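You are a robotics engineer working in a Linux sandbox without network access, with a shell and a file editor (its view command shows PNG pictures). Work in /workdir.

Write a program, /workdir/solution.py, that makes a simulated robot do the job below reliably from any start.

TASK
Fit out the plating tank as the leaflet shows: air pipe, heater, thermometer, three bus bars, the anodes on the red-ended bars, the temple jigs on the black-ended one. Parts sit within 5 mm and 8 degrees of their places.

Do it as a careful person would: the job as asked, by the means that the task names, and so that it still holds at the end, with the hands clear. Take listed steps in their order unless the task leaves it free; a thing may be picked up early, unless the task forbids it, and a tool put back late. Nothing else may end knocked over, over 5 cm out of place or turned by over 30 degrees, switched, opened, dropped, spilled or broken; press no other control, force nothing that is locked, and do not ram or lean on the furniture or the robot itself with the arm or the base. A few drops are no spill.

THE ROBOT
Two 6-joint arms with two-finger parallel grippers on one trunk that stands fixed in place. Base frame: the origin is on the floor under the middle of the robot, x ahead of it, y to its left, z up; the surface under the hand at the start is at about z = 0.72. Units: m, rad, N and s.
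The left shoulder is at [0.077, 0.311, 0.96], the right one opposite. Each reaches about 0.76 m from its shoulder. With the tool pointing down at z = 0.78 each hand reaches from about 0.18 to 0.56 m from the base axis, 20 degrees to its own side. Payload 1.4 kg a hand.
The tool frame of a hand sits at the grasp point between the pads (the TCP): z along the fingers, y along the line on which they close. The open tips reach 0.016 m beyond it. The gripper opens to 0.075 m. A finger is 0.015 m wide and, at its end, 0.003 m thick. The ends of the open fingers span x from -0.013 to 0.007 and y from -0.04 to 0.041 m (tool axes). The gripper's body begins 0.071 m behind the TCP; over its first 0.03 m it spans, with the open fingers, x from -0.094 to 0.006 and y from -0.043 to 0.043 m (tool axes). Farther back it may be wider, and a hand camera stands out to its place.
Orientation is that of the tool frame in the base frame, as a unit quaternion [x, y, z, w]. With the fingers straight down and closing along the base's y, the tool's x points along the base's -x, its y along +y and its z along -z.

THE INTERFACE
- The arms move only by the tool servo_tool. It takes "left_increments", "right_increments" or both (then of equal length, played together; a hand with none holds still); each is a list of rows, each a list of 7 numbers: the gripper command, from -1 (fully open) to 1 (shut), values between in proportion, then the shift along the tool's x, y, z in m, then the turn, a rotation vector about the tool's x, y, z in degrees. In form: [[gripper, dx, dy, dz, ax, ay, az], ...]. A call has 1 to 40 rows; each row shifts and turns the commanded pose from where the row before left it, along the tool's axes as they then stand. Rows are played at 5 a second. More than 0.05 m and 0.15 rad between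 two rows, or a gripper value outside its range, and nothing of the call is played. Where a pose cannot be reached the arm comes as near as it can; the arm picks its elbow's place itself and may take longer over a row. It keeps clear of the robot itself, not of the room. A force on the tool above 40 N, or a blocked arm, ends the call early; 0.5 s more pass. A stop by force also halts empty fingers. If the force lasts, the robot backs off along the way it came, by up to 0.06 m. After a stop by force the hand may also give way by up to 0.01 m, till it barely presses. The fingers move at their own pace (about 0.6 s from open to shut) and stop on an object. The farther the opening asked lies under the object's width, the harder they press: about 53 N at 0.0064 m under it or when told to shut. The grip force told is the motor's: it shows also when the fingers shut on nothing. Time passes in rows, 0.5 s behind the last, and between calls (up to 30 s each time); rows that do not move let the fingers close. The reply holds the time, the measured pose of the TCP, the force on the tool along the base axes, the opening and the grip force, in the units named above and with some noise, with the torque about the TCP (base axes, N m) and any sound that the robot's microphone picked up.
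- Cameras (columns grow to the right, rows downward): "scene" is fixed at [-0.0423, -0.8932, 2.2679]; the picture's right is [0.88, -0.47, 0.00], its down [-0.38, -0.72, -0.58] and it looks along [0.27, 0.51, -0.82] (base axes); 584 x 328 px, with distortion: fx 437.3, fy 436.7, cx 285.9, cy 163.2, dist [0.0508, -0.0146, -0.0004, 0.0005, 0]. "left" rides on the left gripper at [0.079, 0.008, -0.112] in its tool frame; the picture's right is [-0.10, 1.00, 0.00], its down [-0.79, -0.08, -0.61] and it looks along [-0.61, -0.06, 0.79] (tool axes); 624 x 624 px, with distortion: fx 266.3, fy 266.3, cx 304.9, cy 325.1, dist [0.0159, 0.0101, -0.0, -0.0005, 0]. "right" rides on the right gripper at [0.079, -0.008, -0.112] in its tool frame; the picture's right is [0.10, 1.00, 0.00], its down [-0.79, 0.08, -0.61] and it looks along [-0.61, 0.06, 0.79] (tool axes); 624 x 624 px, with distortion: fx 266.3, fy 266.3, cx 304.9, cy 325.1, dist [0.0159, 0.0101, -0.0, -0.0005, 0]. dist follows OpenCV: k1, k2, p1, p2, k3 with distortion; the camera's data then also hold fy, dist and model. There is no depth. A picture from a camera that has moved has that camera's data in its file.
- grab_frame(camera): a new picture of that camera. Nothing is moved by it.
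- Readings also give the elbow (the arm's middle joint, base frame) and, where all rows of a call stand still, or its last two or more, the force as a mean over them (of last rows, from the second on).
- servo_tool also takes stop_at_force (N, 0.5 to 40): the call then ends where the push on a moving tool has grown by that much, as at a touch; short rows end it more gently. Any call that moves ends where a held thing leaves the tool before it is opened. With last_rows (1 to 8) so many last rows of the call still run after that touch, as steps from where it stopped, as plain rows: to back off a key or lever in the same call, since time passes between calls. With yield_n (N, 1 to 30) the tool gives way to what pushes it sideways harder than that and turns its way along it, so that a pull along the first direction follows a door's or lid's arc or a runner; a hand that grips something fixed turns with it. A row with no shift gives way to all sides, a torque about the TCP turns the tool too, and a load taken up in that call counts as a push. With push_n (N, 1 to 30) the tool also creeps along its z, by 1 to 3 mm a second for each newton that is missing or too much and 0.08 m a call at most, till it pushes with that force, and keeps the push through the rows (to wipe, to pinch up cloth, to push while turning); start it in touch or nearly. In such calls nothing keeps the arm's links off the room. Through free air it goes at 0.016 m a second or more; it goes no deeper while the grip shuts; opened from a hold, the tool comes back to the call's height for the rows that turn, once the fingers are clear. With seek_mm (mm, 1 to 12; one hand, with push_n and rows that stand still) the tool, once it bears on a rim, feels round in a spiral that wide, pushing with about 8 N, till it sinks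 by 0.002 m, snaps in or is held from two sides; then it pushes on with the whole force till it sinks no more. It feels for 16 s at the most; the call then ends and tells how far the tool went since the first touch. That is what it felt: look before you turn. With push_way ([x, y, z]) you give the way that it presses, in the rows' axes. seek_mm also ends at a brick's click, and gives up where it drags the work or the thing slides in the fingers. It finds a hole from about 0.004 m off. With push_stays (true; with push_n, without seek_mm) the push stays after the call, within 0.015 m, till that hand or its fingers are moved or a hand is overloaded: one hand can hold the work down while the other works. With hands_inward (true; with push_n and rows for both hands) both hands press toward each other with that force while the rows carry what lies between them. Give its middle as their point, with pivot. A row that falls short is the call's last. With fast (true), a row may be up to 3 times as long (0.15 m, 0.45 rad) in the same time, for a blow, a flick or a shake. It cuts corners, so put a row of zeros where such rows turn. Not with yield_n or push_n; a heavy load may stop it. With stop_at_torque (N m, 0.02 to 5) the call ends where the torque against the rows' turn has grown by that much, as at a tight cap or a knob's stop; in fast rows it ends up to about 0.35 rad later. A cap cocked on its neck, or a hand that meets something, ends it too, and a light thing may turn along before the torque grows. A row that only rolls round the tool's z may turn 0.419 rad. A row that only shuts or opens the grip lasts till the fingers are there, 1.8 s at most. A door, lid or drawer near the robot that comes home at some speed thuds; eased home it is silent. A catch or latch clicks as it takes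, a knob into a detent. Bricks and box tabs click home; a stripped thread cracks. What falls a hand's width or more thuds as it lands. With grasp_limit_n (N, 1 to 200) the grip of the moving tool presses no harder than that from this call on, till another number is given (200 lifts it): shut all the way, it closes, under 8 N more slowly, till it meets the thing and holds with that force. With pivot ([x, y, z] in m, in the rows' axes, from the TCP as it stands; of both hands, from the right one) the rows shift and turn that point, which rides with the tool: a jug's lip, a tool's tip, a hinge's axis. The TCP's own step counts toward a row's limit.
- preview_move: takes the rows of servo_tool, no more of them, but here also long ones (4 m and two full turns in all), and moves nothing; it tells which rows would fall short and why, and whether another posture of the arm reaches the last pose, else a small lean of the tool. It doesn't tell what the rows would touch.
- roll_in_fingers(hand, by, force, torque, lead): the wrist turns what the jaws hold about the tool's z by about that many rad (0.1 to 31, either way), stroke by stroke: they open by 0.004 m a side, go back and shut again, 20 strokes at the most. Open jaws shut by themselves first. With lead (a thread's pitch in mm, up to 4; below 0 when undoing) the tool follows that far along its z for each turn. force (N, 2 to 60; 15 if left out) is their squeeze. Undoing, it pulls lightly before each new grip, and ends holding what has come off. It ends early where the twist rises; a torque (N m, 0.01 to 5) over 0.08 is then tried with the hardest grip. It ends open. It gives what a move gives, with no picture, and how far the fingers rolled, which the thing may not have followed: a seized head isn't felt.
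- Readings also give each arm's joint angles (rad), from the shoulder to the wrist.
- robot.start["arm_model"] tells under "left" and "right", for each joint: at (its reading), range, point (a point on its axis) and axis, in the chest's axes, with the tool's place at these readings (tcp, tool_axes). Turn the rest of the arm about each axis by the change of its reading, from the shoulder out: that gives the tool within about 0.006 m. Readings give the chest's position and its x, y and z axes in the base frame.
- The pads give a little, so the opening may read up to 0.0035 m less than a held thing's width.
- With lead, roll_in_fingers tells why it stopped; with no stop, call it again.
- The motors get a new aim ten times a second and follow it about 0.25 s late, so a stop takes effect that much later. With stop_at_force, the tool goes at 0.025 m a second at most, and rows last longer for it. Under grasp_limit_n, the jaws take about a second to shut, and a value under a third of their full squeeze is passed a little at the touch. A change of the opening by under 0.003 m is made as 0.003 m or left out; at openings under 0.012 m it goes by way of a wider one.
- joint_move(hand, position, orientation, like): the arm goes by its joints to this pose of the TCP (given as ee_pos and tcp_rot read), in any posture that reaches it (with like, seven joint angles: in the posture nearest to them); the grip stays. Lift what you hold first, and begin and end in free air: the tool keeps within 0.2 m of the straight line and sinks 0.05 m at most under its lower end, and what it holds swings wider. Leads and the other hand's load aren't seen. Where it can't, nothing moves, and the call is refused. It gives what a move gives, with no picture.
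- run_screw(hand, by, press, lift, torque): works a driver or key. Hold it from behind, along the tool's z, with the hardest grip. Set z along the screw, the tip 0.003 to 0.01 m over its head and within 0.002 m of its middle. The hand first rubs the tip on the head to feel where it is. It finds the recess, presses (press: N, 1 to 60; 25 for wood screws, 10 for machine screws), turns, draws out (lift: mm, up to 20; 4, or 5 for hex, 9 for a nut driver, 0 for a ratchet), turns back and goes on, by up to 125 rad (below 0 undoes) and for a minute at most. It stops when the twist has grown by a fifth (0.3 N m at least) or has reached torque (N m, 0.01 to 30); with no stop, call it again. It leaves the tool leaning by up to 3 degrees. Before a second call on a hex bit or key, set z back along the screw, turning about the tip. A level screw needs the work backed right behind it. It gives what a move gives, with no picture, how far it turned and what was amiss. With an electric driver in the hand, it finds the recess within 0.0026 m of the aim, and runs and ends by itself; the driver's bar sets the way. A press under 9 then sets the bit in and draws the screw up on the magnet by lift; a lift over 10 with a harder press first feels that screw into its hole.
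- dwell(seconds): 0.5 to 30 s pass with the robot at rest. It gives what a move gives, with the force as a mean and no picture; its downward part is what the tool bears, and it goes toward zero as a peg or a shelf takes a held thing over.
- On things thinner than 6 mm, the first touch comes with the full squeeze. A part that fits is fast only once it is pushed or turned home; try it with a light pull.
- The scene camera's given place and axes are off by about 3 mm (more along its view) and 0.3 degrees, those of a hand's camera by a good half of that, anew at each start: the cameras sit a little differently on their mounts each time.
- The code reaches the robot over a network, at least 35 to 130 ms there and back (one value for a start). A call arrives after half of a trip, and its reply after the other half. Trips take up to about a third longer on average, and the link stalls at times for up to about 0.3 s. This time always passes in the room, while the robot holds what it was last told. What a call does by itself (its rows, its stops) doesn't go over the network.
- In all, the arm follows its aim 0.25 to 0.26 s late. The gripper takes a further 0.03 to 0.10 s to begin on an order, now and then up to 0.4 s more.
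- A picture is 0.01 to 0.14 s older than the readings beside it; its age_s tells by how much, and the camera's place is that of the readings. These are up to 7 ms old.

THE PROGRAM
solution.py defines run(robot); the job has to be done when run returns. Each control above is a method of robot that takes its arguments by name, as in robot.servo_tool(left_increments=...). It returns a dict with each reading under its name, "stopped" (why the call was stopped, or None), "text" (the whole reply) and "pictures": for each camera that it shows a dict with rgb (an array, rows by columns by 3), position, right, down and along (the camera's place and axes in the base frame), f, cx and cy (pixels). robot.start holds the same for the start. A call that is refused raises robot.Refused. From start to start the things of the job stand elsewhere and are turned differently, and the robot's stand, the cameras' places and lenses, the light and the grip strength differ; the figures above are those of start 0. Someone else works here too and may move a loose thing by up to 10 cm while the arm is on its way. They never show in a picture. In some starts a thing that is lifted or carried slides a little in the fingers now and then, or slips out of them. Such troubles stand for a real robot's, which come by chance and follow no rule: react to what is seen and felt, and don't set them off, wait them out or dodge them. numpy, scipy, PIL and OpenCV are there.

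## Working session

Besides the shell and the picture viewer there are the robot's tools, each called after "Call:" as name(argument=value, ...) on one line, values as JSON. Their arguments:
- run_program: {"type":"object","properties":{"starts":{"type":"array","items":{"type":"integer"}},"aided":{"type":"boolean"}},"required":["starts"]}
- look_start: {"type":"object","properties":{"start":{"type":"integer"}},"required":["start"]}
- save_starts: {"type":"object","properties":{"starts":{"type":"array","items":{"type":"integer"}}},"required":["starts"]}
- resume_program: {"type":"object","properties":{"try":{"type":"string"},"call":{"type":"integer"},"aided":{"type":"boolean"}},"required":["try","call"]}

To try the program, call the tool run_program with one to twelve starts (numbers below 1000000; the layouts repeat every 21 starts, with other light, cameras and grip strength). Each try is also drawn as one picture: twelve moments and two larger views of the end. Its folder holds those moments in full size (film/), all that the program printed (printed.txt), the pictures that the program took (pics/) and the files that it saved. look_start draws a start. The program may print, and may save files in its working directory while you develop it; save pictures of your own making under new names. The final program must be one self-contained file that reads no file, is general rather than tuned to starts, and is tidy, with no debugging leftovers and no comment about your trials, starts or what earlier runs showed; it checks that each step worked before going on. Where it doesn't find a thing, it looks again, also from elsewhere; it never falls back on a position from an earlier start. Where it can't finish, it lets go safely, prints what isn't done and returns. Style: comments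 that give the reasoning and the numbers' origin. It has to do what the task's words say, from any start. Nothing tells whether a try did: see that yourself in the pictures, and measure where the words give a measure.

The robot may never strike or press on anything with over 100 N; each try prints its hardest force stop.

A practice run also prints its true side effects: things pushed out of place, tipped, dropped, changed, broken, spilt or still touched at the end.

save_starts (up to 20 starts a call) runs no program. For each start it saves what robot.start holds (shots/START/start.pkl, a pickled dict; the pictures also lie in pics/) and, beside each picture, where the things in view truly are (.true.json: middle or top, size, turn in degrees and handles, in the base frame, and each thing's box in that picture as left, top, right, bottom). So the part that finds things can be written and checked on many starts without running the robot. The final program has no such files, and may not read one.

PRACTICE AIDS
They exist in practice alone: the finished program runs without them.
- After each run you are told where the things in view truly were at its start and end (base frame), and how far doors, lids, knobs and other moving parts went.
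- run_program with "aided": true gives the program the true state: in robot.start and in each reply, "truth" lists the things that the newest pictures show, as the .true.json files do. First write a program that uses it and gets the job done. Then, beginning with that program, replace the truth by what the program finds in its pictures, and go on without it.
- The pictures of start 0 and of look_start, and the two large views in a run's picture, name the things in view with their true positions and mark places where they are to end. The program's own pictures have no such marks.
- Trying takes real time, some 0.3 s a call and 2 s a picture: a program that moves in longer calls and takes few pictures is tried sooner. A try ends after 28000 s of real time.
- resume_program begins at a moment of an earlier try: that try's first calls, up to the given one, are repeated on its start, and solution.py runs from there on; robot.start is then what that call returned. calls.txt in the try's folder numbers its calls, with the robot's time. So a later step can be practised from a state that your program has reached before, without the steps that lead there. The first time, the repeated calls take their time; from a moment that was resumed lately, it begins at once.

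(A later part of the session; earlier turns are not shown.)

```bash
cd /workdir; cat dev/joints.py dev/rec.py; ls runs/015_start5; cat src/40_linkage.py
```

```text
import sys;sys.path.insert(0,'dev')
from lib import *;from replay import *
np.set_printoptions(linewidth=220,suppress=True,precision=1,formatter={'float':lambda x:'%5.1f'%x})
def series(run,side):
    st,calls=load('runs/'+run);L=Linkage(st,side);cmd=L.tool(L.at_start);out=[]
    for n,(name,k,o) in enumerate(calls,1):
        if isinstance(o,str) or name=='grab_frame':continue
        mine=False
        if name=='joint_move' and k['hand']==side:cmd=pose(Rotation.from_quat(k['orientation']).as_matrix(),k['position']);mine=True
        rows=k.get(side+'_increments',[])
        for r in rows:cmd=cmd@pose(rot(np.radians(r[4:])),r[1:4]);mine=True
        rd=tool_pose(o,side);q=L.angles(rd)
        tau=L.jacobian(q).T@np.r_[o[side+'_wrist_force'],o[side+'_torque']]
        out.append(dict(n=n,name=name,mine=mine,rows=len(rows),t=o['clock'],qc=L.angles(cmd),q=q,tau=tau,cmd=cmd,read=rd,L=L))
    return out
if __name__=='__main__':
    S=[s for s in series(sys.argv[1],sys.argv[2]) if int(sys.argv[3])<=s['n']<=int(sys.argv[4])];q0=S[0]['q']
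    for s in S:print(s['n'],s['name'][0],'%.1f'%s['t'],'cmd',(s['qc']-q0)*1e3,'q',(s['q']-q0)*1e3,'tau',s['tau']*10)
import pickle as _pk, time as _time, traceback as _tb
class Recorder:
    def __init__(s,robot):
        s._r=robot;s.start=robot.start;s.Refused=robot.Refused;s._f=open('log.pkl','wb');_pk.dump(robot.start,s._f);s.n=0;s.last=robot.start
    def __getattr__(s,name):
        def call(**k):
            s.n+=1
            try:r=getattr(s._r,name)(**k)
            except s.Refused as e:
                _pk.dump((name,k,str(e)),s._f);s._f.flush();raise
            o=dict(r)
            if o.get('pictures'):o['pictures']={c:dict(p,rgb=cv2.imencode('.png',p['rgb'],[cv2.IMWRITE_PNG_COMPRESSION,1])[1]) for c,p in o['pictures'].items()}
            _pk.dump((name,k,o),s._f);s._f.flush();s.last=r
            return r
        return call
calls.txt
film
film.png
log.pkl
pics
printed.txt
solution.py
# ----------------------------------------------------------------- kinematics

def tool_pose(reading, side):
    return pose(Rotation.from_quat(reading[side + "_tcp_rot"]).as_matrix(), reading[side + "_ee_pos"])


class Linkage:
    """One arm in closed form. Its angles are azimuth, three pitches (down is positive),
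    wrist yaw and roll; all are zero with the arm stretched out straight ahead."""

    AXES = "zyyyzx"
    JOINTS = [0, 1, 3, 4, 5, 6]  # the third of the seven listed joints is rigid
    TOOL_AXES = np.array([[0, 0, 1.0], [0, 1, 0], [-1, 0, 0]])

    def __init__(self, start, side):
        model = {key: np.array(value) for key, value in start["arm_model"][side].items()}
        chest = np.array(start["chest position"])
        point, axis = model["point"][self.JOINTS] + chest, unit(model["axis"][self.JOINTS])
        tool = pose(Rotation.from_matrix(model["tool_axes"].T).as_matrix(), model["tcp"] + chest)
        wrist = point[5] + axis[5] * ((point[4] - point[5]) @ axis[5])
        self.base = np.r_[point[0, :2], point[1, 2]]
        self.lengths = np.linalg.norm(np.diff([self.base, *point[1:4], wrist], axis=0), axis=1)
        self.wrist = apply(inv(tool), wrist)
        self.at_start = self.angles(tool)
        self.signs = np.sign((self.chain(self.at_start)[2] * axis).sum(1))
        self.zero = model["at"][self.JOINTS] - self.signs * self.at_start
        self.limits = np.sort((model["range"][self.JOINTS].T - self.zero) * self.signs, axis=0)

    def chain(self, q):
        """The tool's pose, and a point on each joint's axis with its direction."""
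        R, p, points, axes = np.eye(3), self.base, [], []
        for angle, name, length in zip(q, self.AXES, [*self.lengths, 0, 0]):
            k = "xyz".index(name)
            points.append(p)
            axes.append(R[:, k])
            R = R @ rot(np.eye(3)[k] * angle)
            p = p + length * R[:, 0]
        R = R @ self.TOOL_AXES
        return pose(R, p - R @ self.wrist), np.array(points), np.array(axes)

    def tool(self, q):
        return self.chain(q)[0]

    def jacobian(self, q):
        """Shift and turn of the tool, in base axes, for each joint."""
        tool, points, axes = self.chain(q)
        return np.vstack([np.cross(axes, tool[:3, 3] - points).T, axes.T])

    def solve(self, tools):
        """Elbow-up angles for one pose or many, and the length left before the arm is straight."""
        offset, upper, fore, link = self.lengths
        R = tools[..., :3, :3]
        x, y, z = np.moveaxis(tools[..., :3, 3] + R @ self.wrist - self.base, -1, 0)
        azimuth = np.arctan2(y, x)
        c, s = np.cos(azimuth), np.sin(azimuth)
        along = R[..., 2]
        out, across = along[..., 0] * c + along[..., 1] * s, along[..., 1] * c - along[..., 0] * s
        pitch, yaw = np.arctan2(-along[..., 2], out), np.arcsin(across.clip(-1, 1))
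        yaw_axis = np.stack([np.sin(pitch) * c, np.sin(pitch) * s, np.cos(pitch)], -1)
        roll = np.arctan2((R[..., 1] * yaw_axis).sum(-1), -(R[..., 0] * yaw_axis).sum(-1))
        r, z = np.hypot(x, y) - offset - link * np.cos(pitch), z + link * np.sin(pitch)
        span = np.hypot(r, z)
        elbow = np.arccos(((span ** 2 - upper ** 2 - fore ** 2) / (2 * upper * fore)).clip(-1, 1))
        shoulder = -np.arctan2(z, r) - np.arctan2(fore * np.sin(elbow), upper + fore * np.cos(elbow))
        return np.stack([azimuth, shoulder, elbow, pitch - shoulder - elbow, yaw, roll], -1), upper + fore - span

    def angles(self, tools):
        return self.solve(tools)[0]

    def readings(self, q):
        """The seven joint readings that belong to these angles."""
        return np.insert(self.zero + self.signs * q, 2, 0.0)
```

```bash
cd /workdir && cat src/10_geometry.py src/20_models.py
```

```text
import itertools

import cv2
import numpy as np
from scipy.linalg import block_diag
from scipy.spatial import ConvexHull, cKDTree
from scipy.spatial.transform import Rotation

MM = 1e-3
TABLE = 0.72


# ---------------------------------------------------------------- rigid poses

def pose(R=np.eye(3), p=(0, 0, 0)):
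    M = np.eye(4)
    M[:3, :3], M[:3, 3] = R, p
    return M


def shift(x=0.0, y=0.0, z=0.0):
    """A pure shift, in millimetres."""
    return pose(p=np.array([x, y, z]) * MM)


def rot(vector):
    return cv2.Rodrigues(np.asarray(vector, float))[0]


def rotvec(R):
    return Rotation.from_matrix(R[:3, :3]).as_rotvec()


def turn(axis, degrees):
    """A pure turn about 'x', 'y' or 'z'."""
    return pose(rot(np.eye(3)["xyz".index(axis)] * np.radians(degrees)))


def inv(M):
    return pose(M[:3, :3].T, -M[:3, :3].T @ M[:3, 3])


def apply(M, points):
    return np.asarray(points) @ M[:3, :3].T + M[:3, 3]


def unit(v):
    return v / np.maximum(np.linalg.norm(v, axis=-1, keepdims=True), 1e-12)


def screw(x):
    """The pose reached by the small motion x = (shift, turn); for one motion or many."""
    v, w = x[..., :3], x[..., 3:]
    M = np.zeros(x.shape[:-1] + (4, 4))
    M[..., :3, :3], M[..., 3, 3] = Rotation.from_rotvec(w).as_matrix(), 1
    M[..., :3, 3] = v + np.cross(w, v / 2 + np.cross(w, v) / 6)
    return M


def adjoint(M):
    """The matrix that takes a small motion from M's own frame to the frame outside."""
    A = np.kron(np.eye(2), M[:3, :3])
    A[:3, 3:] = np.cross(M[:3, 3], M[:3, :3].T).T
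    return A


def between(A, B, share):
    """The pose that share of the straight way from A to B."""
    D = inv(A) @ B
    return A @ pose(rot(share * rotvec(D)), share * D[:3, 3])


def slack(x, y, z, about_x, about_y, about_z):
    """Standard deviations of a pose, given in mm and degrees."""
    return np.r_[np.array([x, y, z]) * MM, np.radians([about_x, about_y, about_z])]


def angle_between(A, B):
    return np.degrees(np.linalg.norm(rotvec(A[:3, :3].T @ B[:3, :3])))


def distance(A, B):
    return np.linalg.norm(A[:3, 3] - B[:3, 3])


def yaw_of(M):
    return np.degrees(np.arctan2(M[1, 0], M[0, 0]))


def on_table(x, y, yaw):
    return pose(p=(x, y, TABLE)) @ turn("z", yaw)


# --------------------------------------------------------------------- shapes

class Solid:
    """The convex hull of some points (mm), with sample points along its edges.

    A sample is (point, tangent, radius, two face normals). Its radius is zero on a
    crease; on a cylinder it is the signed way from the axis out to the outline."""

    def __init__(self, points, creases=True):
        self.corners = np.array(points, float) * MM
        planes = ConvexHull(self.corners).equations
        first = [i for i, p in enumerate(planes) if (planes[:i, :3] @ p[:3] < 1 - 1e-7).all()]
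        self.planes = planes[first]
        self.samples = []
        if creases:
            on = np.abs(self.corners @ self.planes[:, :3].T + self.planes[:, 3]) < 1e-7
            for i, j in itertools.combinations(range(len(on)), 2):
                faces = self.planes[on[i] & on[j], :3]
                if len(faces) == 2:
                    self.samples += line(points[i], points[j], 0, *faces)


def line(a, b, radius=0, n1=(0, 0, 0), n2=(0, 0, 0), step=2.5):
    a, b = np.array(a, float), np.array(b, float)
    count = max(1, int(np.linalg.norm(b - a) / step + 0.37))
    return [np.r_[(a + (b - a) * (k + 0.5) / count) * MM, unit(b - a), radius * MM, n1, n2]
            for k in range(count)]


def spokes(axis, count):
    e1 = unit(np.cross(axis, np.eye(3)[np.argmin(np.abs(axis) + [0, 0.01, 0.02])]))
    t = np.arange(count)[:, None] * 2 * np.pi / count
    return np.cos(t) * e1 + np.sin(t) * np.cross(axis, e1)


def circle(centre, radius, axis=(0, 0, 1)):
    return [np.r_[(np.array(centre) + radius * e) * MM, np.cross(axis, e), np.zeros(7)]
            for e in spokes(np.array(axis, float), max(10, int(2.6 * radius + 0.37)))]


def ball(centre, radius):
    """Outline samples of a sphere: from any side, some of them make up its lower half."""
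    return [np.r_[np.array(centre) * MM, unit(e + [0, 0, rise]), radius * MM, np.zeros(6)]
            for rise in (-0.8, 0, 0.8) for e in spokes(np.array([0, 0, 1.0]), 6)]


def box(x, y, z, creases=True):
    return Solid(list(itertools.product(x, y, z)), creases)


def prism(x, outline, creases=True):
    """An outline in (y, z), drawn out from x[0] to x[1]."""
    return Solid([(a, y, z) for a in x for y, z in outline], creases)


def rod(a, b, radius, rims=""):
    a, b = np.array(a, float), np.array(b, float)
    axis = unit(b - a)
    solid = Solid([end + radius * e for end in (a, b) for e in spokes(axis, 10)], False)
    solid.samples = line(a, b, radius) + line(a, b, -radius)
    if "a" in rims:
        solid.samples += circle(a, radius, -axis)
    if "b" in rims:
        solid.samples += circle(b, radius, axis)
    return solid


class Shape:
    """A union of solids, plus marks: edge samples that belong to no solid."""

    def __init__(self, solids, marks=()):
        self.solids = solids
        self.planes = np.tile([0, 0, 1.0, -1e3], (len(solids), 12, 1))
        for row, solid in zip(self.planes, solids):
            row[:len(solid.planes)] = solid.planes
        self.centres = np.array([s.corners.mean(0) for s in solids])
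        self.radii = np.array([np.linalg.norm(s.corners - c, axis=1).max()
                               for s, c in zip(solids, self.centres)])
        self.corners = np.vstack([s.corners for s in solids])
        samples = np.array([x for s in solids for x in s.samples] + list(marks)).reshape(-1, 13)
        # A seam between two flush solids is no edge. Of the four quadrants round
        # a true edge, one (convex) or three (concave) are filled.
        p, n1, n2 = samples[:, :3], samples[:, 7:10], samples[:, 10:]
        a, b = unit(n1 - n2), unit(n1 + n2)
        side1 = unit(n1 - n2 * (n1 * n2).sum(1, keepdims=True)) - 0.3 * n2
        side2 = unit(n2 - n1 * (n1 * n2).sum(1, keepdims=True)) - 0.3 * n1
        filled = sum((self.depth(p + 0.2 * MM * d) < 0).astype(int) for d in (side1, side2, b))
        self.samples = samples[(filled % 2 == 0) | ~a.any(1), :7]
        self.probes = np.vstack([samples[::2, [0, 1, 2, 6]], np.c_[self.corners, 0 * self.corners[:, 0]]])
        self.low, self.high = self.corners.min(0), self.corners.max(0)
        self.centre, self.size = (self.low + self.high) / 2, np.linalg.norm(self.high - self.low) / 2

    def depth(self, points):
        """A lower bound of each point's distance from the shape; below zero inside."""
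        planes = self.planes.transpose(1, 0, 2).reshape(-1, 4)
        d = planes[:, :3] @ points.T + planes[:, 3:]
        return d.reshape(12, len(self.solids), len(points)).max(0).min(0)

    def hides(self, eye, points, grow=-0.25 * MM):
        """Which of the points this shape hides from the eye (all in its own frame)."""
        rays, to = points - eye, self.centres - eye
        t = np.clip(rays @ to.T / (rays * rays).sum(1, keepdims=True), 0, 1)
        miss = (to * to).sum(1) - 2 * t * (rays @ to.T) + t * t * (rays * rays).sum(1, keepdims=True)
        i, s = np.nonzero(miss < (self.radii + abs(grow)) ** 2)
        slope = np.einsum("nfk,nk->nf", self.planes[s, :, :3], rays[i])
        t = -(self.planes[..., :3] @ eye + self.planes[..., 3] - grow)[s] / np.where(slope == 0, 1e-12, slope)
        enter = np.where(slope < 0, t, 0).max(1)
        leave = np.where(slope >= 0, t, 1).min(1)
        hidden = np.zeros(len(points), bool)
        hidden[i[np.maximum(enter, 0) < np.minimum(leave, 1)]] = True
        return hidden


def clearance(these, those, enough=20 * MM):
    """The narrowest gap between two lists of (shape, pose), counted up to enough."""
    least = enough
    for (a, A), (b, B) in itertools.product(these, those):
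        if np.linalg.norm(apply(A, a.centre) - apply(B, b.centre)) > a.size + b.size + least:
            continue
        for probe, solid, M in ((a, b, inv(B) @ A), (b, a, inv(A) @ B)):
            points, radius = apply(M, probe.probes[:, :3]), np.abs(probe.probes[:, 3])
            near = np.maximum(solid.low - points, points - solid.high).max(1) < least + radius
            if near.any():
                least = min(least, (solid.depth(points[near]) - radius[near]).min())
    return least
# --------------------------------------------------------- models of the things
#
# All sizes are in mm. They were measured by fitting these very models to hand-camera
# pictures from many sides, and are good to about 0.3 mm. In every thing's own frame x
# runs along its long side to the robot's right, y away from the robot and z up.

def both(low, high):
    """A range and its mirror image."""
    return (low, high), (-low, -high)


def tank_shape():
    """Walls with three chamfered notches at each end, two sockets, six studs on the floor."""
    solids, marks = [box((-125, 125), (-75, 75), (0, 7.8))], []
    for s in (-1, 1):
        end = (s * 125, s * 133)
        solids += [box((-125, 125), (s * 75, s * 83), (0, 118)), box(end, (-83, 83), (0, 110)),
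                   box((s * 99, s * 125), (15, 36.8), (102, 118))]
        for t in (-1, 1):
            for outline in ([(3.6, 110), (3.6, 116), (5.6, 118), (42.4, 118), (44.4, 116), (44.4, 110)],
                            [(51.6, 110), (51.6, 116), (53.6, 118), (83, 118), (83, 110)]):
                solids.append(prism(end, [(t * y, z) for y, z in outline]))
        marks += circle((s * 111, 26, 118), 6.7 if s < 0 else 3.4)
        stud = [(0, 7.8), (0, 12.8), (3.5, 17.7), (7, 17.7), (7, 7.8)]
        solids += [prism((x - 6, x + 6), [(s * (30.3 + a), z) for a, z in stud]) for x in (-50, 50)]
        solids.append(Solid([(s * (86.2 + a), y, z) for y in (-8, 8) for a, z in stud]))
    return Shape(solids, marks)


def stand_shape(half_length):
    """Two rails, as thick as a bus bar, on four posts."""
    post = half_length - 7.5
    solids = [box((-half_length, half_length), (-59.7, 59.7), (0, 11.5))]
    for y in (-35, 35):
        solids.append(box((-post, post), (y - 3, y + 3), (102.4, 117.5)))
        solids += [box(x, (y - 7.7, y + 7.7), (11.5, 119.7)) for x in both(post, half_length - 0.2)]
    return Shape(solids)


def holder_shape():
    solids = [box((-54.8, 54.8), (-29.8, 29.8), (0, 11.6)), box((-47.3, 47.3), (-15.8, 15.8), (82.1, 103.7))]
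    return Shape(solids + [box(x, (-15.8, 15.8), (11.6, 103.7)) for x in both(47.3, 54.8)])


def rest_shape():
    solids = [box((-104, 104), (-43.7, 43.7), (0, 4.6))]
    for x in both(96, 104):
        solids.append(box(x, (-43.7, 43.7), (4.6, 12.3)))
        solids += [box(x, y, (12.3, 17.9)) for y in both(5.4, 24.6) + both(35.4, 43.7)]
    return Shape(solids)


def hook(strap):
    """Tab, bridge, strap and chamfered lip. The origin is where the bridge rests on a bar."""
    x = (-8.9, 8.9)
    return [box(x, (-2.8, 2.8), (3, 27.8)), box(x, (-6.9, 6.9), (0, 3)), box(x, (4, 6.9), (-strap, 0)),
            prism(x, [(-4, 0), (-6.9, 0), (-6.9, -13.8), (-4, -8.8)])]


def upright(low, high, radius, rims="", x=0, y=0):
    return rod((x, y, low), (x, y, high), radius, rims)


def pipe_shape():
    """A flat loop, its origin under the middle, and a riser with a collar."""
    runs = [(-80, 24, 80, 24), (-108, -24, 80, -24), (-80, -24, -80, 24), (80, -24, 80, 24)]
    riser = [(5.1, 118.8, 4.9, ""), (118.8, 142, 7.9, "ab"), (142, 154.3, 3.5, "b")]
    return Shape([rod((a, b, 5.1), (c, d, 5.1), 4.9) for a, b, c, d in runs]
                 + [upright(*piece, x=-108, y=-24) for piece in riser])


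def finger_shape(s):
    """A wedge with a straight edge on the camera's side, and its slide; the pad is at y = 0."""
    tip, middle, root = ([(x, s * y, z) for x in (back, 6) for y in (0, thick)]
                         for z, back, thick in ((16, -5, 2.5), (-30, -33, 12), (-62, -62, 23)))
    return Shape([Solid(tip + middle), Solid(middle + root),
                  box((-92, 8), (-s * 35, s * 23), (-74, -66)), box((-92, 8), (0, s * 23), (-66, -61))])


TANK = tank_shape()
ANODE_STAND = stand_shape(82)
JIG_STAND = stand_shape(74)
HOLDER = holder_shape()
BAR_REST = rest_shape()
PIPE = pipe_shape()
HEATER = Shape([upright(0, 29.6, 11.9, "ab"), upright(29.6, 36, 6.9, "b"), upright(-80, 0, 5.8)],
               ball((0, 0, -80), 5.8))
THERMOMETER = Shape([upright(0, 14, 7.8, "a"), upright(14, 27.8, 13.3, "ab"), upright(-83.3, 0, 2.7)],
                    ball((0, 0, -83.3), 2.7))
BAR = Shape([box((-136, 136), (-2.9, 2.9), (-7.7, 7.7))]
            + [box(x, (-5.6, 5.6), (-9.3, 9.3)) for x in both(136, 159.3)])
ANODE = Shape(hook(46) + [box((-24.8, 24.8), (6.9, 11.6), (-93.7, -22.1))])
JIG = Shape(hook(93.6) + [rod((-52, 8.1, z), (52, 8.1, z), 1.1) for z in -38.4 - 16 * np.arange(4)])

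# The hand, in the tool frame: fingers, body with motor and wrist, camera on its stick.
FINGERS = finger_shape(1), finger_shape(-1)
PALM = Shape([box((-94, 9), (-44, 44), (-90, -71)), rod((-44, 0, -90), (-44, 0, -200), 31)])
CAMERA = Shape([rod((-15, 0, -125), (79, 0, -118), 12), box((66, 99), (-21, 21), (-135, -104))])
LIMB = Shape([rod((-20, 0, 0), (280, 0, 0), 38)])  # upper arm or forearm

# The furniture, in the base frame: the table, the leaflet on its bench at the back, and
# the shelf that carries the robot's arms.
FURNITURE = Shape([box((280, 950), (-750, 600), (680, 720)), box((685, 950), (-320, 180), (720, 845)),
                   Solid([(x, y, z) for y in (-290, 150) for x, z in ((690, 840), (950, 840), (885, 1110))]),
                   box((-50, 165), (-430, 430), (850, 895))])


def hand_shapes(tool, opening):
    return [(PALM, tool), (FINGERS[0], tool @ shift(y=opening / 2)), (FINGERS[1], tool @ shift(y=-opening / 2))]


def hand_at(point, azimuth, tilt):
    """The tool at a point (mm), its fingers leaning from straight down toward the azimuth.

    The fingers close level, and the camera is on the side that they point away from."""
    return shift(*point) @ turn("z", azimuth) @ turn("y", 180 - tilt)
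```

```bash
cd /workdir && cat src/30_vision.py src/50_belief.py
```

```text
# --------------------------------------------------------------------- vision

BINS = 12  # edge directions, 15 degrees apart


def camera_pose(picture):
    axes = np.array([picture["right"], picture["down"], picture["along"]], float).T
    return pose(Rotation.from_matrix(axes).as_matrix(), picture["position"])


class View:
    """One undistorted picture with its edge points and the pose of its camera."""

    def __init__(self, picture):
        rgb = picture["rgb"]
        self.height, self.width = rgb.shape[:2]
        self.f = np.array([picture["f"], picture.get("fy", picture["f"])])
        self.c = np.array([picture["cx"], picture["cy"]])
        K = np.array([[self.f[0], 0, self.c[0]], [0, self.f[1], self.c[1]], [0, 0, 1]])
        mx, my = cv2.initUndistortRectifyMap(K, np.array(picture.get("dist", np.zeros(5)), float),
                                             None, K, (self.width, self.height), cv2.CV_32FC1)
        self.rgb = cv2.remap(rgb.astype(np.float32), mx, my, cv2.INTER_CUBIC,
                             borderMode=cv2.BORDER_REPLICATE).clip(1, 255)
        self.usable = (mx > 3) & (my > 3) & (mx < self.width - 4) & (my < self.height - 4)
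        self.pose = camera_pose(picture)
        self._find_edges()
        self._gaps, self._maps = None, {}

    def _find_edges(self):
        # The square root evens out the contrast of dark and bright things. Colour is
        # grainier than brightness, so it is smoothed more and counts for less.
        root = np.sqrt(self.rgb)
        grey = root @ np.float32([0.3, 0.55, 0.15])
        layers = [(grey, 0.8), (0.7 * (root[..., 0] - root[..., 1]), 1.1),
                  (0.5 * (root[..., 2] - grey), 1.1)]
        xx = yy = xy = 0
        for layer, sigma in layers:
            layer = cv2.GaussianBlur(layer, (0, 0), sigma)
            gx, gy = cv2.Scharr(layer, -1, 1, 0) / 32, cv2.Scharr(layer, -1, 0, 1) / 32
            xx, yy, xy = xx + gx * gx, yy + gy * gy, xy + gx * gy
        power = np.sqrt((xx + yy + np.hypot(xx - yy, 2 * xy)) / 2)
        angle = np.arctan2(2 * cv2.blur(xy, (3, 3)), cv2.blur(xx - yy, (3, 3))) / 2
        nx, ny = np.cos(angle), np.sin(angle)
        x, y = np.meshgrid(np.arange(self.width, dtype=np.float32), np.arange(self.height, dtype=np.float32))
        ahead, behind = (cv2.remap(power, x + s * nx, y + s * ny, cv2.INTER_CUBIC) for s in (1, -1))
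        floor = max(2.8 * np.median(power), 0.05)  # most pixels show grain alone
        peak = (power > ahead) & (power >= behind) & (power > floor) & self.usable
        off = 0.5 * (behind - ahead)[peak] / (behind + ahead - 2 * power)[peak]
        self.edge_xy = np.c_[x[peak] + off * nx[peak], y[peak] + off * ny[peak]]
        self.edge_angle = angle[peak]
        self.edge_weight = np.minimum(power[peak] / (3 * floor), 1)
        self.tree = cKDTree(self._key(self.edge_xy, self.edge_angle))

    @staticmethod
    def _key(xy, angle):
        """Place and direction as one point, so that 15 degrees count as 2.5 pixels."""
        return np.c_[xy, 5 * np.cos(2 * angle), 5 * np.sin(2 * angle)]

    def match(self, xy, normal, within):
        """For each model point: way to the nearest like edge along the normal, and its weight."""
        angle = np.arctan2(normal[:, 1], normal[:, 0])
        gap, i = self.tree.query(self._key(xy, angle), distance_upper_bound=within + 3)
        i = np.where(np.isfinite(gap), i, 0)
        good = np.isfinite(gap) & (np.cos(2 * (self.edge_angle[i] - angle)) > 0.72)
        return ((self.edge_xy[i] - xy) * normal).sum(1), good * self.edge_weight[i]

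    def response(self, sigma):
        """Per direction, how near an edge is, less the local mean so that clutter earns nothing."""
        if self._gaps is None:
            x, y = np.round(self.edge_xy).astype(int).T
            self._gaps = []
            for k in range(BINS):
                near = (np.cos(2 * (self.edge_angle - k * np.pi / BINS)) > 0.88) & (self.edge_weight > 0.45)
                free = np.ones((self.height, self.width), np.uint8)
                free[y[near], x[near]] = 0
                self._gaps.append(np.minimum(cv2.distanceTransform(free, cv2.DIST_L2, 3), 99))
        if sigma not in self._maps:
            maps = [np.exp(np.float32(-0.5 / sigma ** 2) * gap * gap) for gap in self._gaps]
            self._maps[sigma] = np.array([(m - cv2.blur(m, (41, 41))) * self.usable for m in maps])
        return self._maps[sigma]

    def pixels(self, camera_points):
        return camera_points[..., :2] / np.maximum(camera_points[..., 2:], 1e-3) * self.f + self.c

    def project(self, points):
        return self.pixels(apply(inv(self.pose), points))

    def inside(self, xy):
        x, y = np.round(xy.clip(-1, 9999)).astype(int).T
        within = (x >= 0) & (y >= 0) & (x < self.width) & (y < self.height)
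        return within & self.usable[y * within, x * within]

    def outline(self, samples):
        """Camera-frame points, their pixels and their normals, for samples (point, tangent, radius)."""
        to_camera = inv(self.pose)
        p, t = apply(to_camera, samples[:, :3]), samples[:, 3:6] @ to_camera[:3, :3].T
        p = p + samples[:, 6:7] * unit(np.cross(t, p))
        along = t[:, :2] * p[:, 2:] - p[:, :2] * t[:, 2:]
        return p, self.pixels(p), unit(along[:, ::-1] * [-1, 1])

    def visible(self, things, others=()):
        """The edge samples of the things (shape, pose) that this view shows, in the room's frame."""
        samples = np.vstack([moved(shape.samples, M) for shape, M in things])
        p, xy, _ = self.outline(samples)
        tangent = samples[:, 3:6] @ self.pose[:3, :3]
        slant = np.linalg.norm(np.cross(tangent, unit(p)), axis=1)
        # Samples crowd together on far or foreshortened edges: keep one per 2 pixels or so.
        spacing = 2.5 * MM * slant * self.f[0] / np.maximum(p[:, 2], 1e-3)
        keep = (p[:, 2] > 0.02) & self.inside(xy) & (np.arange(len(p)) * 0.618 % 1 < spacing / 2)
        samples, points = samples[keep], apply(self.pose, p[keep])
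        keep = ~self.hidden(points, things) & ~self.hidden(points, others, 0.5 * MM)
        return samples[keep]

    def hidden(self, points, things, grow=-0.25 * MM):
        hidden = np.zeros(len(points), bool)
        eye = self.pose[:3, 3]
        ways = unit(points - eye)
        for shape, M in things:
            centre = apply(M, shape.centre) - eye
            ahead = np.maximum(ways @ centre, 0)
            near = ~hidden & (centre @ centre - ahead ** 2 < shape.size ** 2)
            if near.any():
                hidden[near] = shape.hides(apply(inv(M), eye), apply(inv(M), points[near]), grow)
        return hidden

    def support(self, samples):
        """The share of the samples that have an edge within about a pixel."""
        if not len(samples):
            return 0.0
        _, xy, normal = self.outline(samples)
        gap, weight = self.match(xy, normal, 1.5)
        return float(np.mean(np.exp(-0.5 * (gap / 0.8) ** 2) * (weight > 0)))

    def slopes(self, samples, frame):
        """Pixels and normals of the samples, and their gain along the normal per small motion of frame."""
        p, xy, normal = self.outline(samples)
        to_frame = inv(frame) @ self.pose
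        pull = np.c_[normal * self.f, -(normal * (xy - self.c)).sum(1)] / p[:, 2:] @ to_frame[:3, :3].T
        return xy, normal, np.c_[pull, np.cross(apply(to_frame, p), pull)]

    def fit(self, samples, frame, spread, x, scale):
        """The motion of frame that lays the samples on edges, and its covariance.

        spread is the motion's covariance beforehand, x a guess good to scale pixels."""
        prior, local = np.linalg.inv(spread), moved(samples, inv(frame))
        for scale in [s for s in (6, 3, 1.5) if s < 2 * scale] + [0.7]:
            for _ in range(5):
                M = frame @ screw(x)
                xy, normal, J = self.slopes(moved(local, M), M)
                gap, weight = self.match(xy, normal, 2.5 * scale)
                # Neighbouring samples share their errors, so each counts for a fifth.
                weight = 0.2 * weight / (1 + (gap / scale) ** 2) ** 2 / scale ** 2
                information = J.T * weight @ J + prior
                step = np.linalg.solve(information, J.T @ (weight * gap) - prior @ x)
                x = x + step
                if np.abs(J @ step).max() < 0.1 * scale:
                    break
        return x, np.linalg.inv(information)

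    def guesses(self, samples, frame, spread, count, budget=6000, within=np.inf):
        """The likeliest motions of frame as (score, motion, pixels to which it is good).

        They come from a grid over 2.5 standard deviations, laid out along the motions
        that show most in the picture and as fine as the budget allows. within says to
        how many pixels the frame's place in the picture is known already."""
        J, root = self.slopes(samples, frame)[2], np.linalg.cholesky(spread)
        axes = root @ np.linalg.eigh(root.T @ J.T @ J @ root)[1]
        # A motion may show in a few edges alone, such as the ends of a bar: go by those.
        gains, step = 0.6 * np.percentile(np.abs(J @ axes), 96, axis=0) + 1e-9, 2.0
        ranges = 1 / np.hypot(1 / gains, 1 / within)
        if ranges.max() < 1.2:
            return [(0.0, np.zeros(6), 1.5)]
        while np.prod(2 * (2.5 * ranges // step) + 1) > 2 * budget:
            step *= 1.4
        grid = np.stack(np.meshgrid(*[np.arange(-n, n + 1) for n in 2.5 * ranges // step]), -1).reshape(-1, 6)
        grid = grid[np.linalg.norm(grid * step / ranges, axis=1) < 2.7]
        motions = grid * step / gains @ axes.T
        scores = self.scores(moved(samples, inv(frame)), frame @ screw(motions), self.response(0.6 * step))
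        return [(scores[i], motions[i], 0.7 * step) for i in best_apart(scores, grid, 2.5, count)]

    def fine_guesses(self, samples, frame, spread, within):
        """The same, with a finer grid round each coarse guess."""
        result = []
        for score, x, scale in self.guesses(samples, frame, spread, 4, within=within):
            if scale > 2:
                there = frame @ screw(x)
                score, more, scale = self.guesses(moved(samples, there @ inv(frame)), there, spread, 1,
                                                  3000, 0.8 * scale)[0]
                x = x + more
            result.append((x, scale))
        return result

    def scores(self, samples, poses, maps):
        """For many poses at once, how well a thing's samples meet edges."""
        samples = samples[::len(samples) // 150 + 1]
        p = self.outline(moved(samples, poses[len(poses) // 2]))[0]
        p = apply(inv(poses[len(poses) // 2]) @ self.pose, p)
        ends = np.vstack([p, p + MM * samples[:, 3:6]])
        ends = np.c_[ends, np.ones(len(ends))].T.astype(np.float32)
        lens = np.array([[self.f[0], 0, self.c[0]], [0, self.f[1], self.c[1]], [0, 0, 1]]) @ inv(self.pose)[:3]
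        result, n = [], len(p)
        for batch in np.array_split((lens @ poses).astype(np.float32), len(poses) // 500 + 1):
            x, y, z = (batch.reshape(-1, 4) @ ends).reshape(len(batch), 3, -1).transpose(1, 0, 2)
            x, y = x / z.clip(1e-3), y / z.clip(1e-3)
            k = np.rint(np.arctan2(x[:, n:] - x[:, :n], y[:, :n] - y[:, n:]) * (BINS / np.pi)).astype(int) % BINS
            x, y = (np.rint(a[:, :n].clip(0, size - 1)).astype(int) for a, size in ((x, self.width), (y, self.height)))
            result.append(maps[k, y, x].mean(1))
        return np.concatenate(result)

    def colours(self, points, others=()):
        """The colours at those of the points that can be seen."""
        xy = self.project(points)
        x, y = np.round(xy[self.inside(xy) & ~self.hidden(points, others)]).astype(int).T
        return self.rgb[y, x]


def moved(samples, M):
    return np.c_[apply(M, samples[:, :3]), samples[:, 3:6] @ M[:3, :3].T, samples[:, 6]]


def best_apart(scores, grid, gap, count):
    """Indices of the best scores whose grid points lie at least gap apart."""
    scores, chosen = scores.copy(), []
    while len(chosen) < count and np.isfinite(scores.max()):
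        chosen.append(int(scores.argmax()))
        scores[np.linalg.norm(grid - grid[chosen[-1]], axis=1) < gap] = -np.inf
    return chosen
# --------------------------------------------------------------------- belief
#
# The hands lie millimetres and degrees from where the motors say, and the fits are to a
# millimetre. So one Kalman filter holds all that is uncertain: each arm's errors, the
# camera mounts, and the pose of every thing relative to whatever carries it. A picture
# measures a thing relative to a camera and so corrects everything between the two.

class Belief:
    def __init__(self):
        self.cov, self.frames = np.zeros((0, 0)), []

    def enrol(self, frame, sigmas):
        first = len(self.cov)
        self.cov = block_diag(self.cov, np.diag(sigmas ** 2))
        self.frames.append(frame)
        return slice(first, len(self.cov))

    def spread(self, J):
        return J @ self.cov @ J.T

    def update(self, J, spread, change, narrowed):
        """Learn that J @ error, with covariance spread so far, is change with covariance narrowed."""
        gain = np.linalg.solve(spread, J @ self.cov).T
        self.cov = self.cov - gain @ (spread - narrowed) @ gain.T
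        self.cov = (self.cov + self.cov.T) / 2
        for frame in self.frames:
            frame.correct(gain[frame.slot] @ change)

    def fade(self, slot, keep, sigmas):
        """Keep that share of what is known about these errors, and add fresh ones."""
        scale, fresh = np.ones(len(self.cov)), np.zeros(len(self.cov))
        scale[slot], fresh[slot] = keep, sigmas ** 2
        self.cov = self.cov * scale * scale[:, None] + np.diag(fresh)

    def save(self):
        return self.cov, [frame.value for frame in self.frames]

    def restore(self, saved):
        self.cov = saved[0]
        for frame, value in zip(self.frames, saved[1]):
            frame.value = value


class Frame:
    """An uncertain pose (its value) relative to a parent frame, or to the base."""

    def __init__(self, belief, parent, value, sigmas):
        self.belief, self.parent, self.value = belief, parent, value
        self.slot = belief.enrol(self, sigmas)

    @property
    def pose(self):
        return self.parent.pose @ self.value if self.parent else self.value

    def jacobian(self):
        """How this frame moves in the base frame with each error that the belief holds."""
        J = self.parent.jacobian() if self.parent else np.zeros((6, len(self.belief.cov)))
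        J[:, self.slot] = adjoint(self.pose)
        return J

    def relative_to(self, other):
        """The same, for its motion against another frame and in its own axes."""
        return adjoint(inv(self.pose)) @ (self.jacobian() - (other.jacobian() if other else 0))

    def correct(self, error):
        self.value = self.value @ screw(error)

    def loosen(self, sigmas):
        """It may have moved a little."""
        self.belief.fade(self.slot, 1, sigmas)

    def assume(self, parent, value, sigmas):
        """Forget all about it and start from a guess."""
        self.parent, self.value = parent, value
        self.belief.fade(self.slot, 0, sigmas)

    def hand_to(self, parent, sigmas):
        """From now on it rides on another frame; it may have moved a little in the change."""
        change = np.eye(len(self.belief.cov))
        change[self.slot] = self.relative_to(parent)
        self.belief.cov = self.belief.spread(change)
        self.parent, self.value = parent, inv(parent.pose) @ self.pose if parent else self.pose
        self.loosen(sigmas)


class Links(Frame):
    """The tool's pose as the links really stand. Its value is a list of joint errors (rad):
    fixed offsets, give under gravity, and play that changes as each joint moves.

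    The figures are this type of arm's, from hand-camera pictures in many postures."""

    OFFSET = np.array([0.005, 0.006, 0.005, 0.04, 0.02, 0.05])
    GIVE = np.array([0, 1.2, 1.4, 5.3, 14.7, 0]) * 1e-3  # per N m
    GIVE_SPREAD = np.array([0.01, 0.3, 0.4, 1, 2.5, 4]) * 1e-3
    PLAY = np.array([0.003, 0.0022, 0.0015, 0.0025, 0.0025, 0.002])
    NOSE_UP = 0.95  # degrees: the readings allow for the mean sag

    def __init__(self, belief, linkage):
        shoulder = Frame(belief, None, pose(p=linkage.base) @ turn("y", -self.NOSE_UP), slack(1, 1, 1, 0.17, 0.17, 0.05))
        super().__init__(belief, shoulder, np.r_[np.zeros(6), self.GIVE, np.zeros(6)],
                         np.r_[self.OFFSET, self.GIVE_SPREAD, self.PLAY])
        self.linkage, self.q = linkage, linkage.at_start
        self._terms, self._cached = self.terms(self.q), (None, None, None)
        # The readings are true in position, despite the offsets, with the tool pointing
        # down in the middle of its range.
        self.lever = linkage.jacobian(linkage.angles(hand_at((440, linkage.base[1] / MM, 850), 0, 0)))[:3]

    def terms(self, q):
        # Rough masses (kg) at elbow, wrist and gripper: their scale is part of the give.
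        tool, points, axes = self.linkage.chain(q)
        torque = np.zeros(6)
        for place, mass, joints in ((points[2], 1.0, 2), (points[3], 0.6, 3), (points[4], 0.6, 4),
                                    (apply(tool, (-0.044, 0, -0.09)), 0.7, 6)):
            torque[:joints] += (np.cross(place - points, (0, 0, -9.8 * mass)) * axes).sum(1)[:joints]
        return np.hstack([np.eye(6), np.diag(torque), np.eye(6)])

    def read(self, q):
        """Take new motor angles. Play is taken up within about a degree of travel."""
        keep = np.exp(-np.abs(q - self.q) / 0.02)
        self.q, self._terms = q, self.terms(q)
        self.shake(keep)

    def shake(self, keep=0.0, size=1.0):
        self.value = np.r_[self.value[:12], keep * self.value[12:]]
        self.belief.fade(slice(self.slot.stop - 6, self.slot.stop), keep, size * self.PLAY * np.sqrt(1 - keep ** 2))

    @property
    def root(self):
        """Takes the linkage's own base frame to the true one."""
        return self.parent.pose @ pose(p=-self.linkage.base - self.lever @ self.value[:6])

    def chain(self):
        """The tool's true pose, and a point on each joint's axis with its direction."""
        if self._cached[0] is not self.value or self._cached[1] is not self.q:
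            root, (tool, points, axes) = self.root, self.linkage.chain(self.q + self._terms @ self.value)
            self._cached = self.value, self.q, (root @ tool, apply(root, points), axes @ root[:3, :3].T)
        return self._cached[2]

    @property
    def pose(self):
        return self.chain()[0]

    def jacobian(self):
        _, points, axes = self.chain()
        J = self.parent.jacobian()
        J[:, self.slot] = np.c_[np.cross(points, axes), axes].T @ self._terms
        J[:3, self.slot.start:self.slot.start + 6] -= self.lever
        return J

    def correct(self, error):
        self.value = self.value + error

    def motors_for(self, tool):
        """The motor angles that put the links at this pose."""
        q = self.linkage.angles(inv(self.root) @ tool)
        return q - self.terms(q - self._terms @ self.value) @ self.value

    def margin(self, tools):
        """How far the poses are inside the arm's range. A degree at a joint counts as 3 mm."""
        q, spare = self.linkage.solve(inv(self.root) @ tools)
        q = q - self.value[:6]
        room = np.minimum(q - self.linkage.limits[0], self.linkage.limits[1] - q).min(-1)
        return np.minimum(spare, 3 * MM * np.degrees(room))
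```

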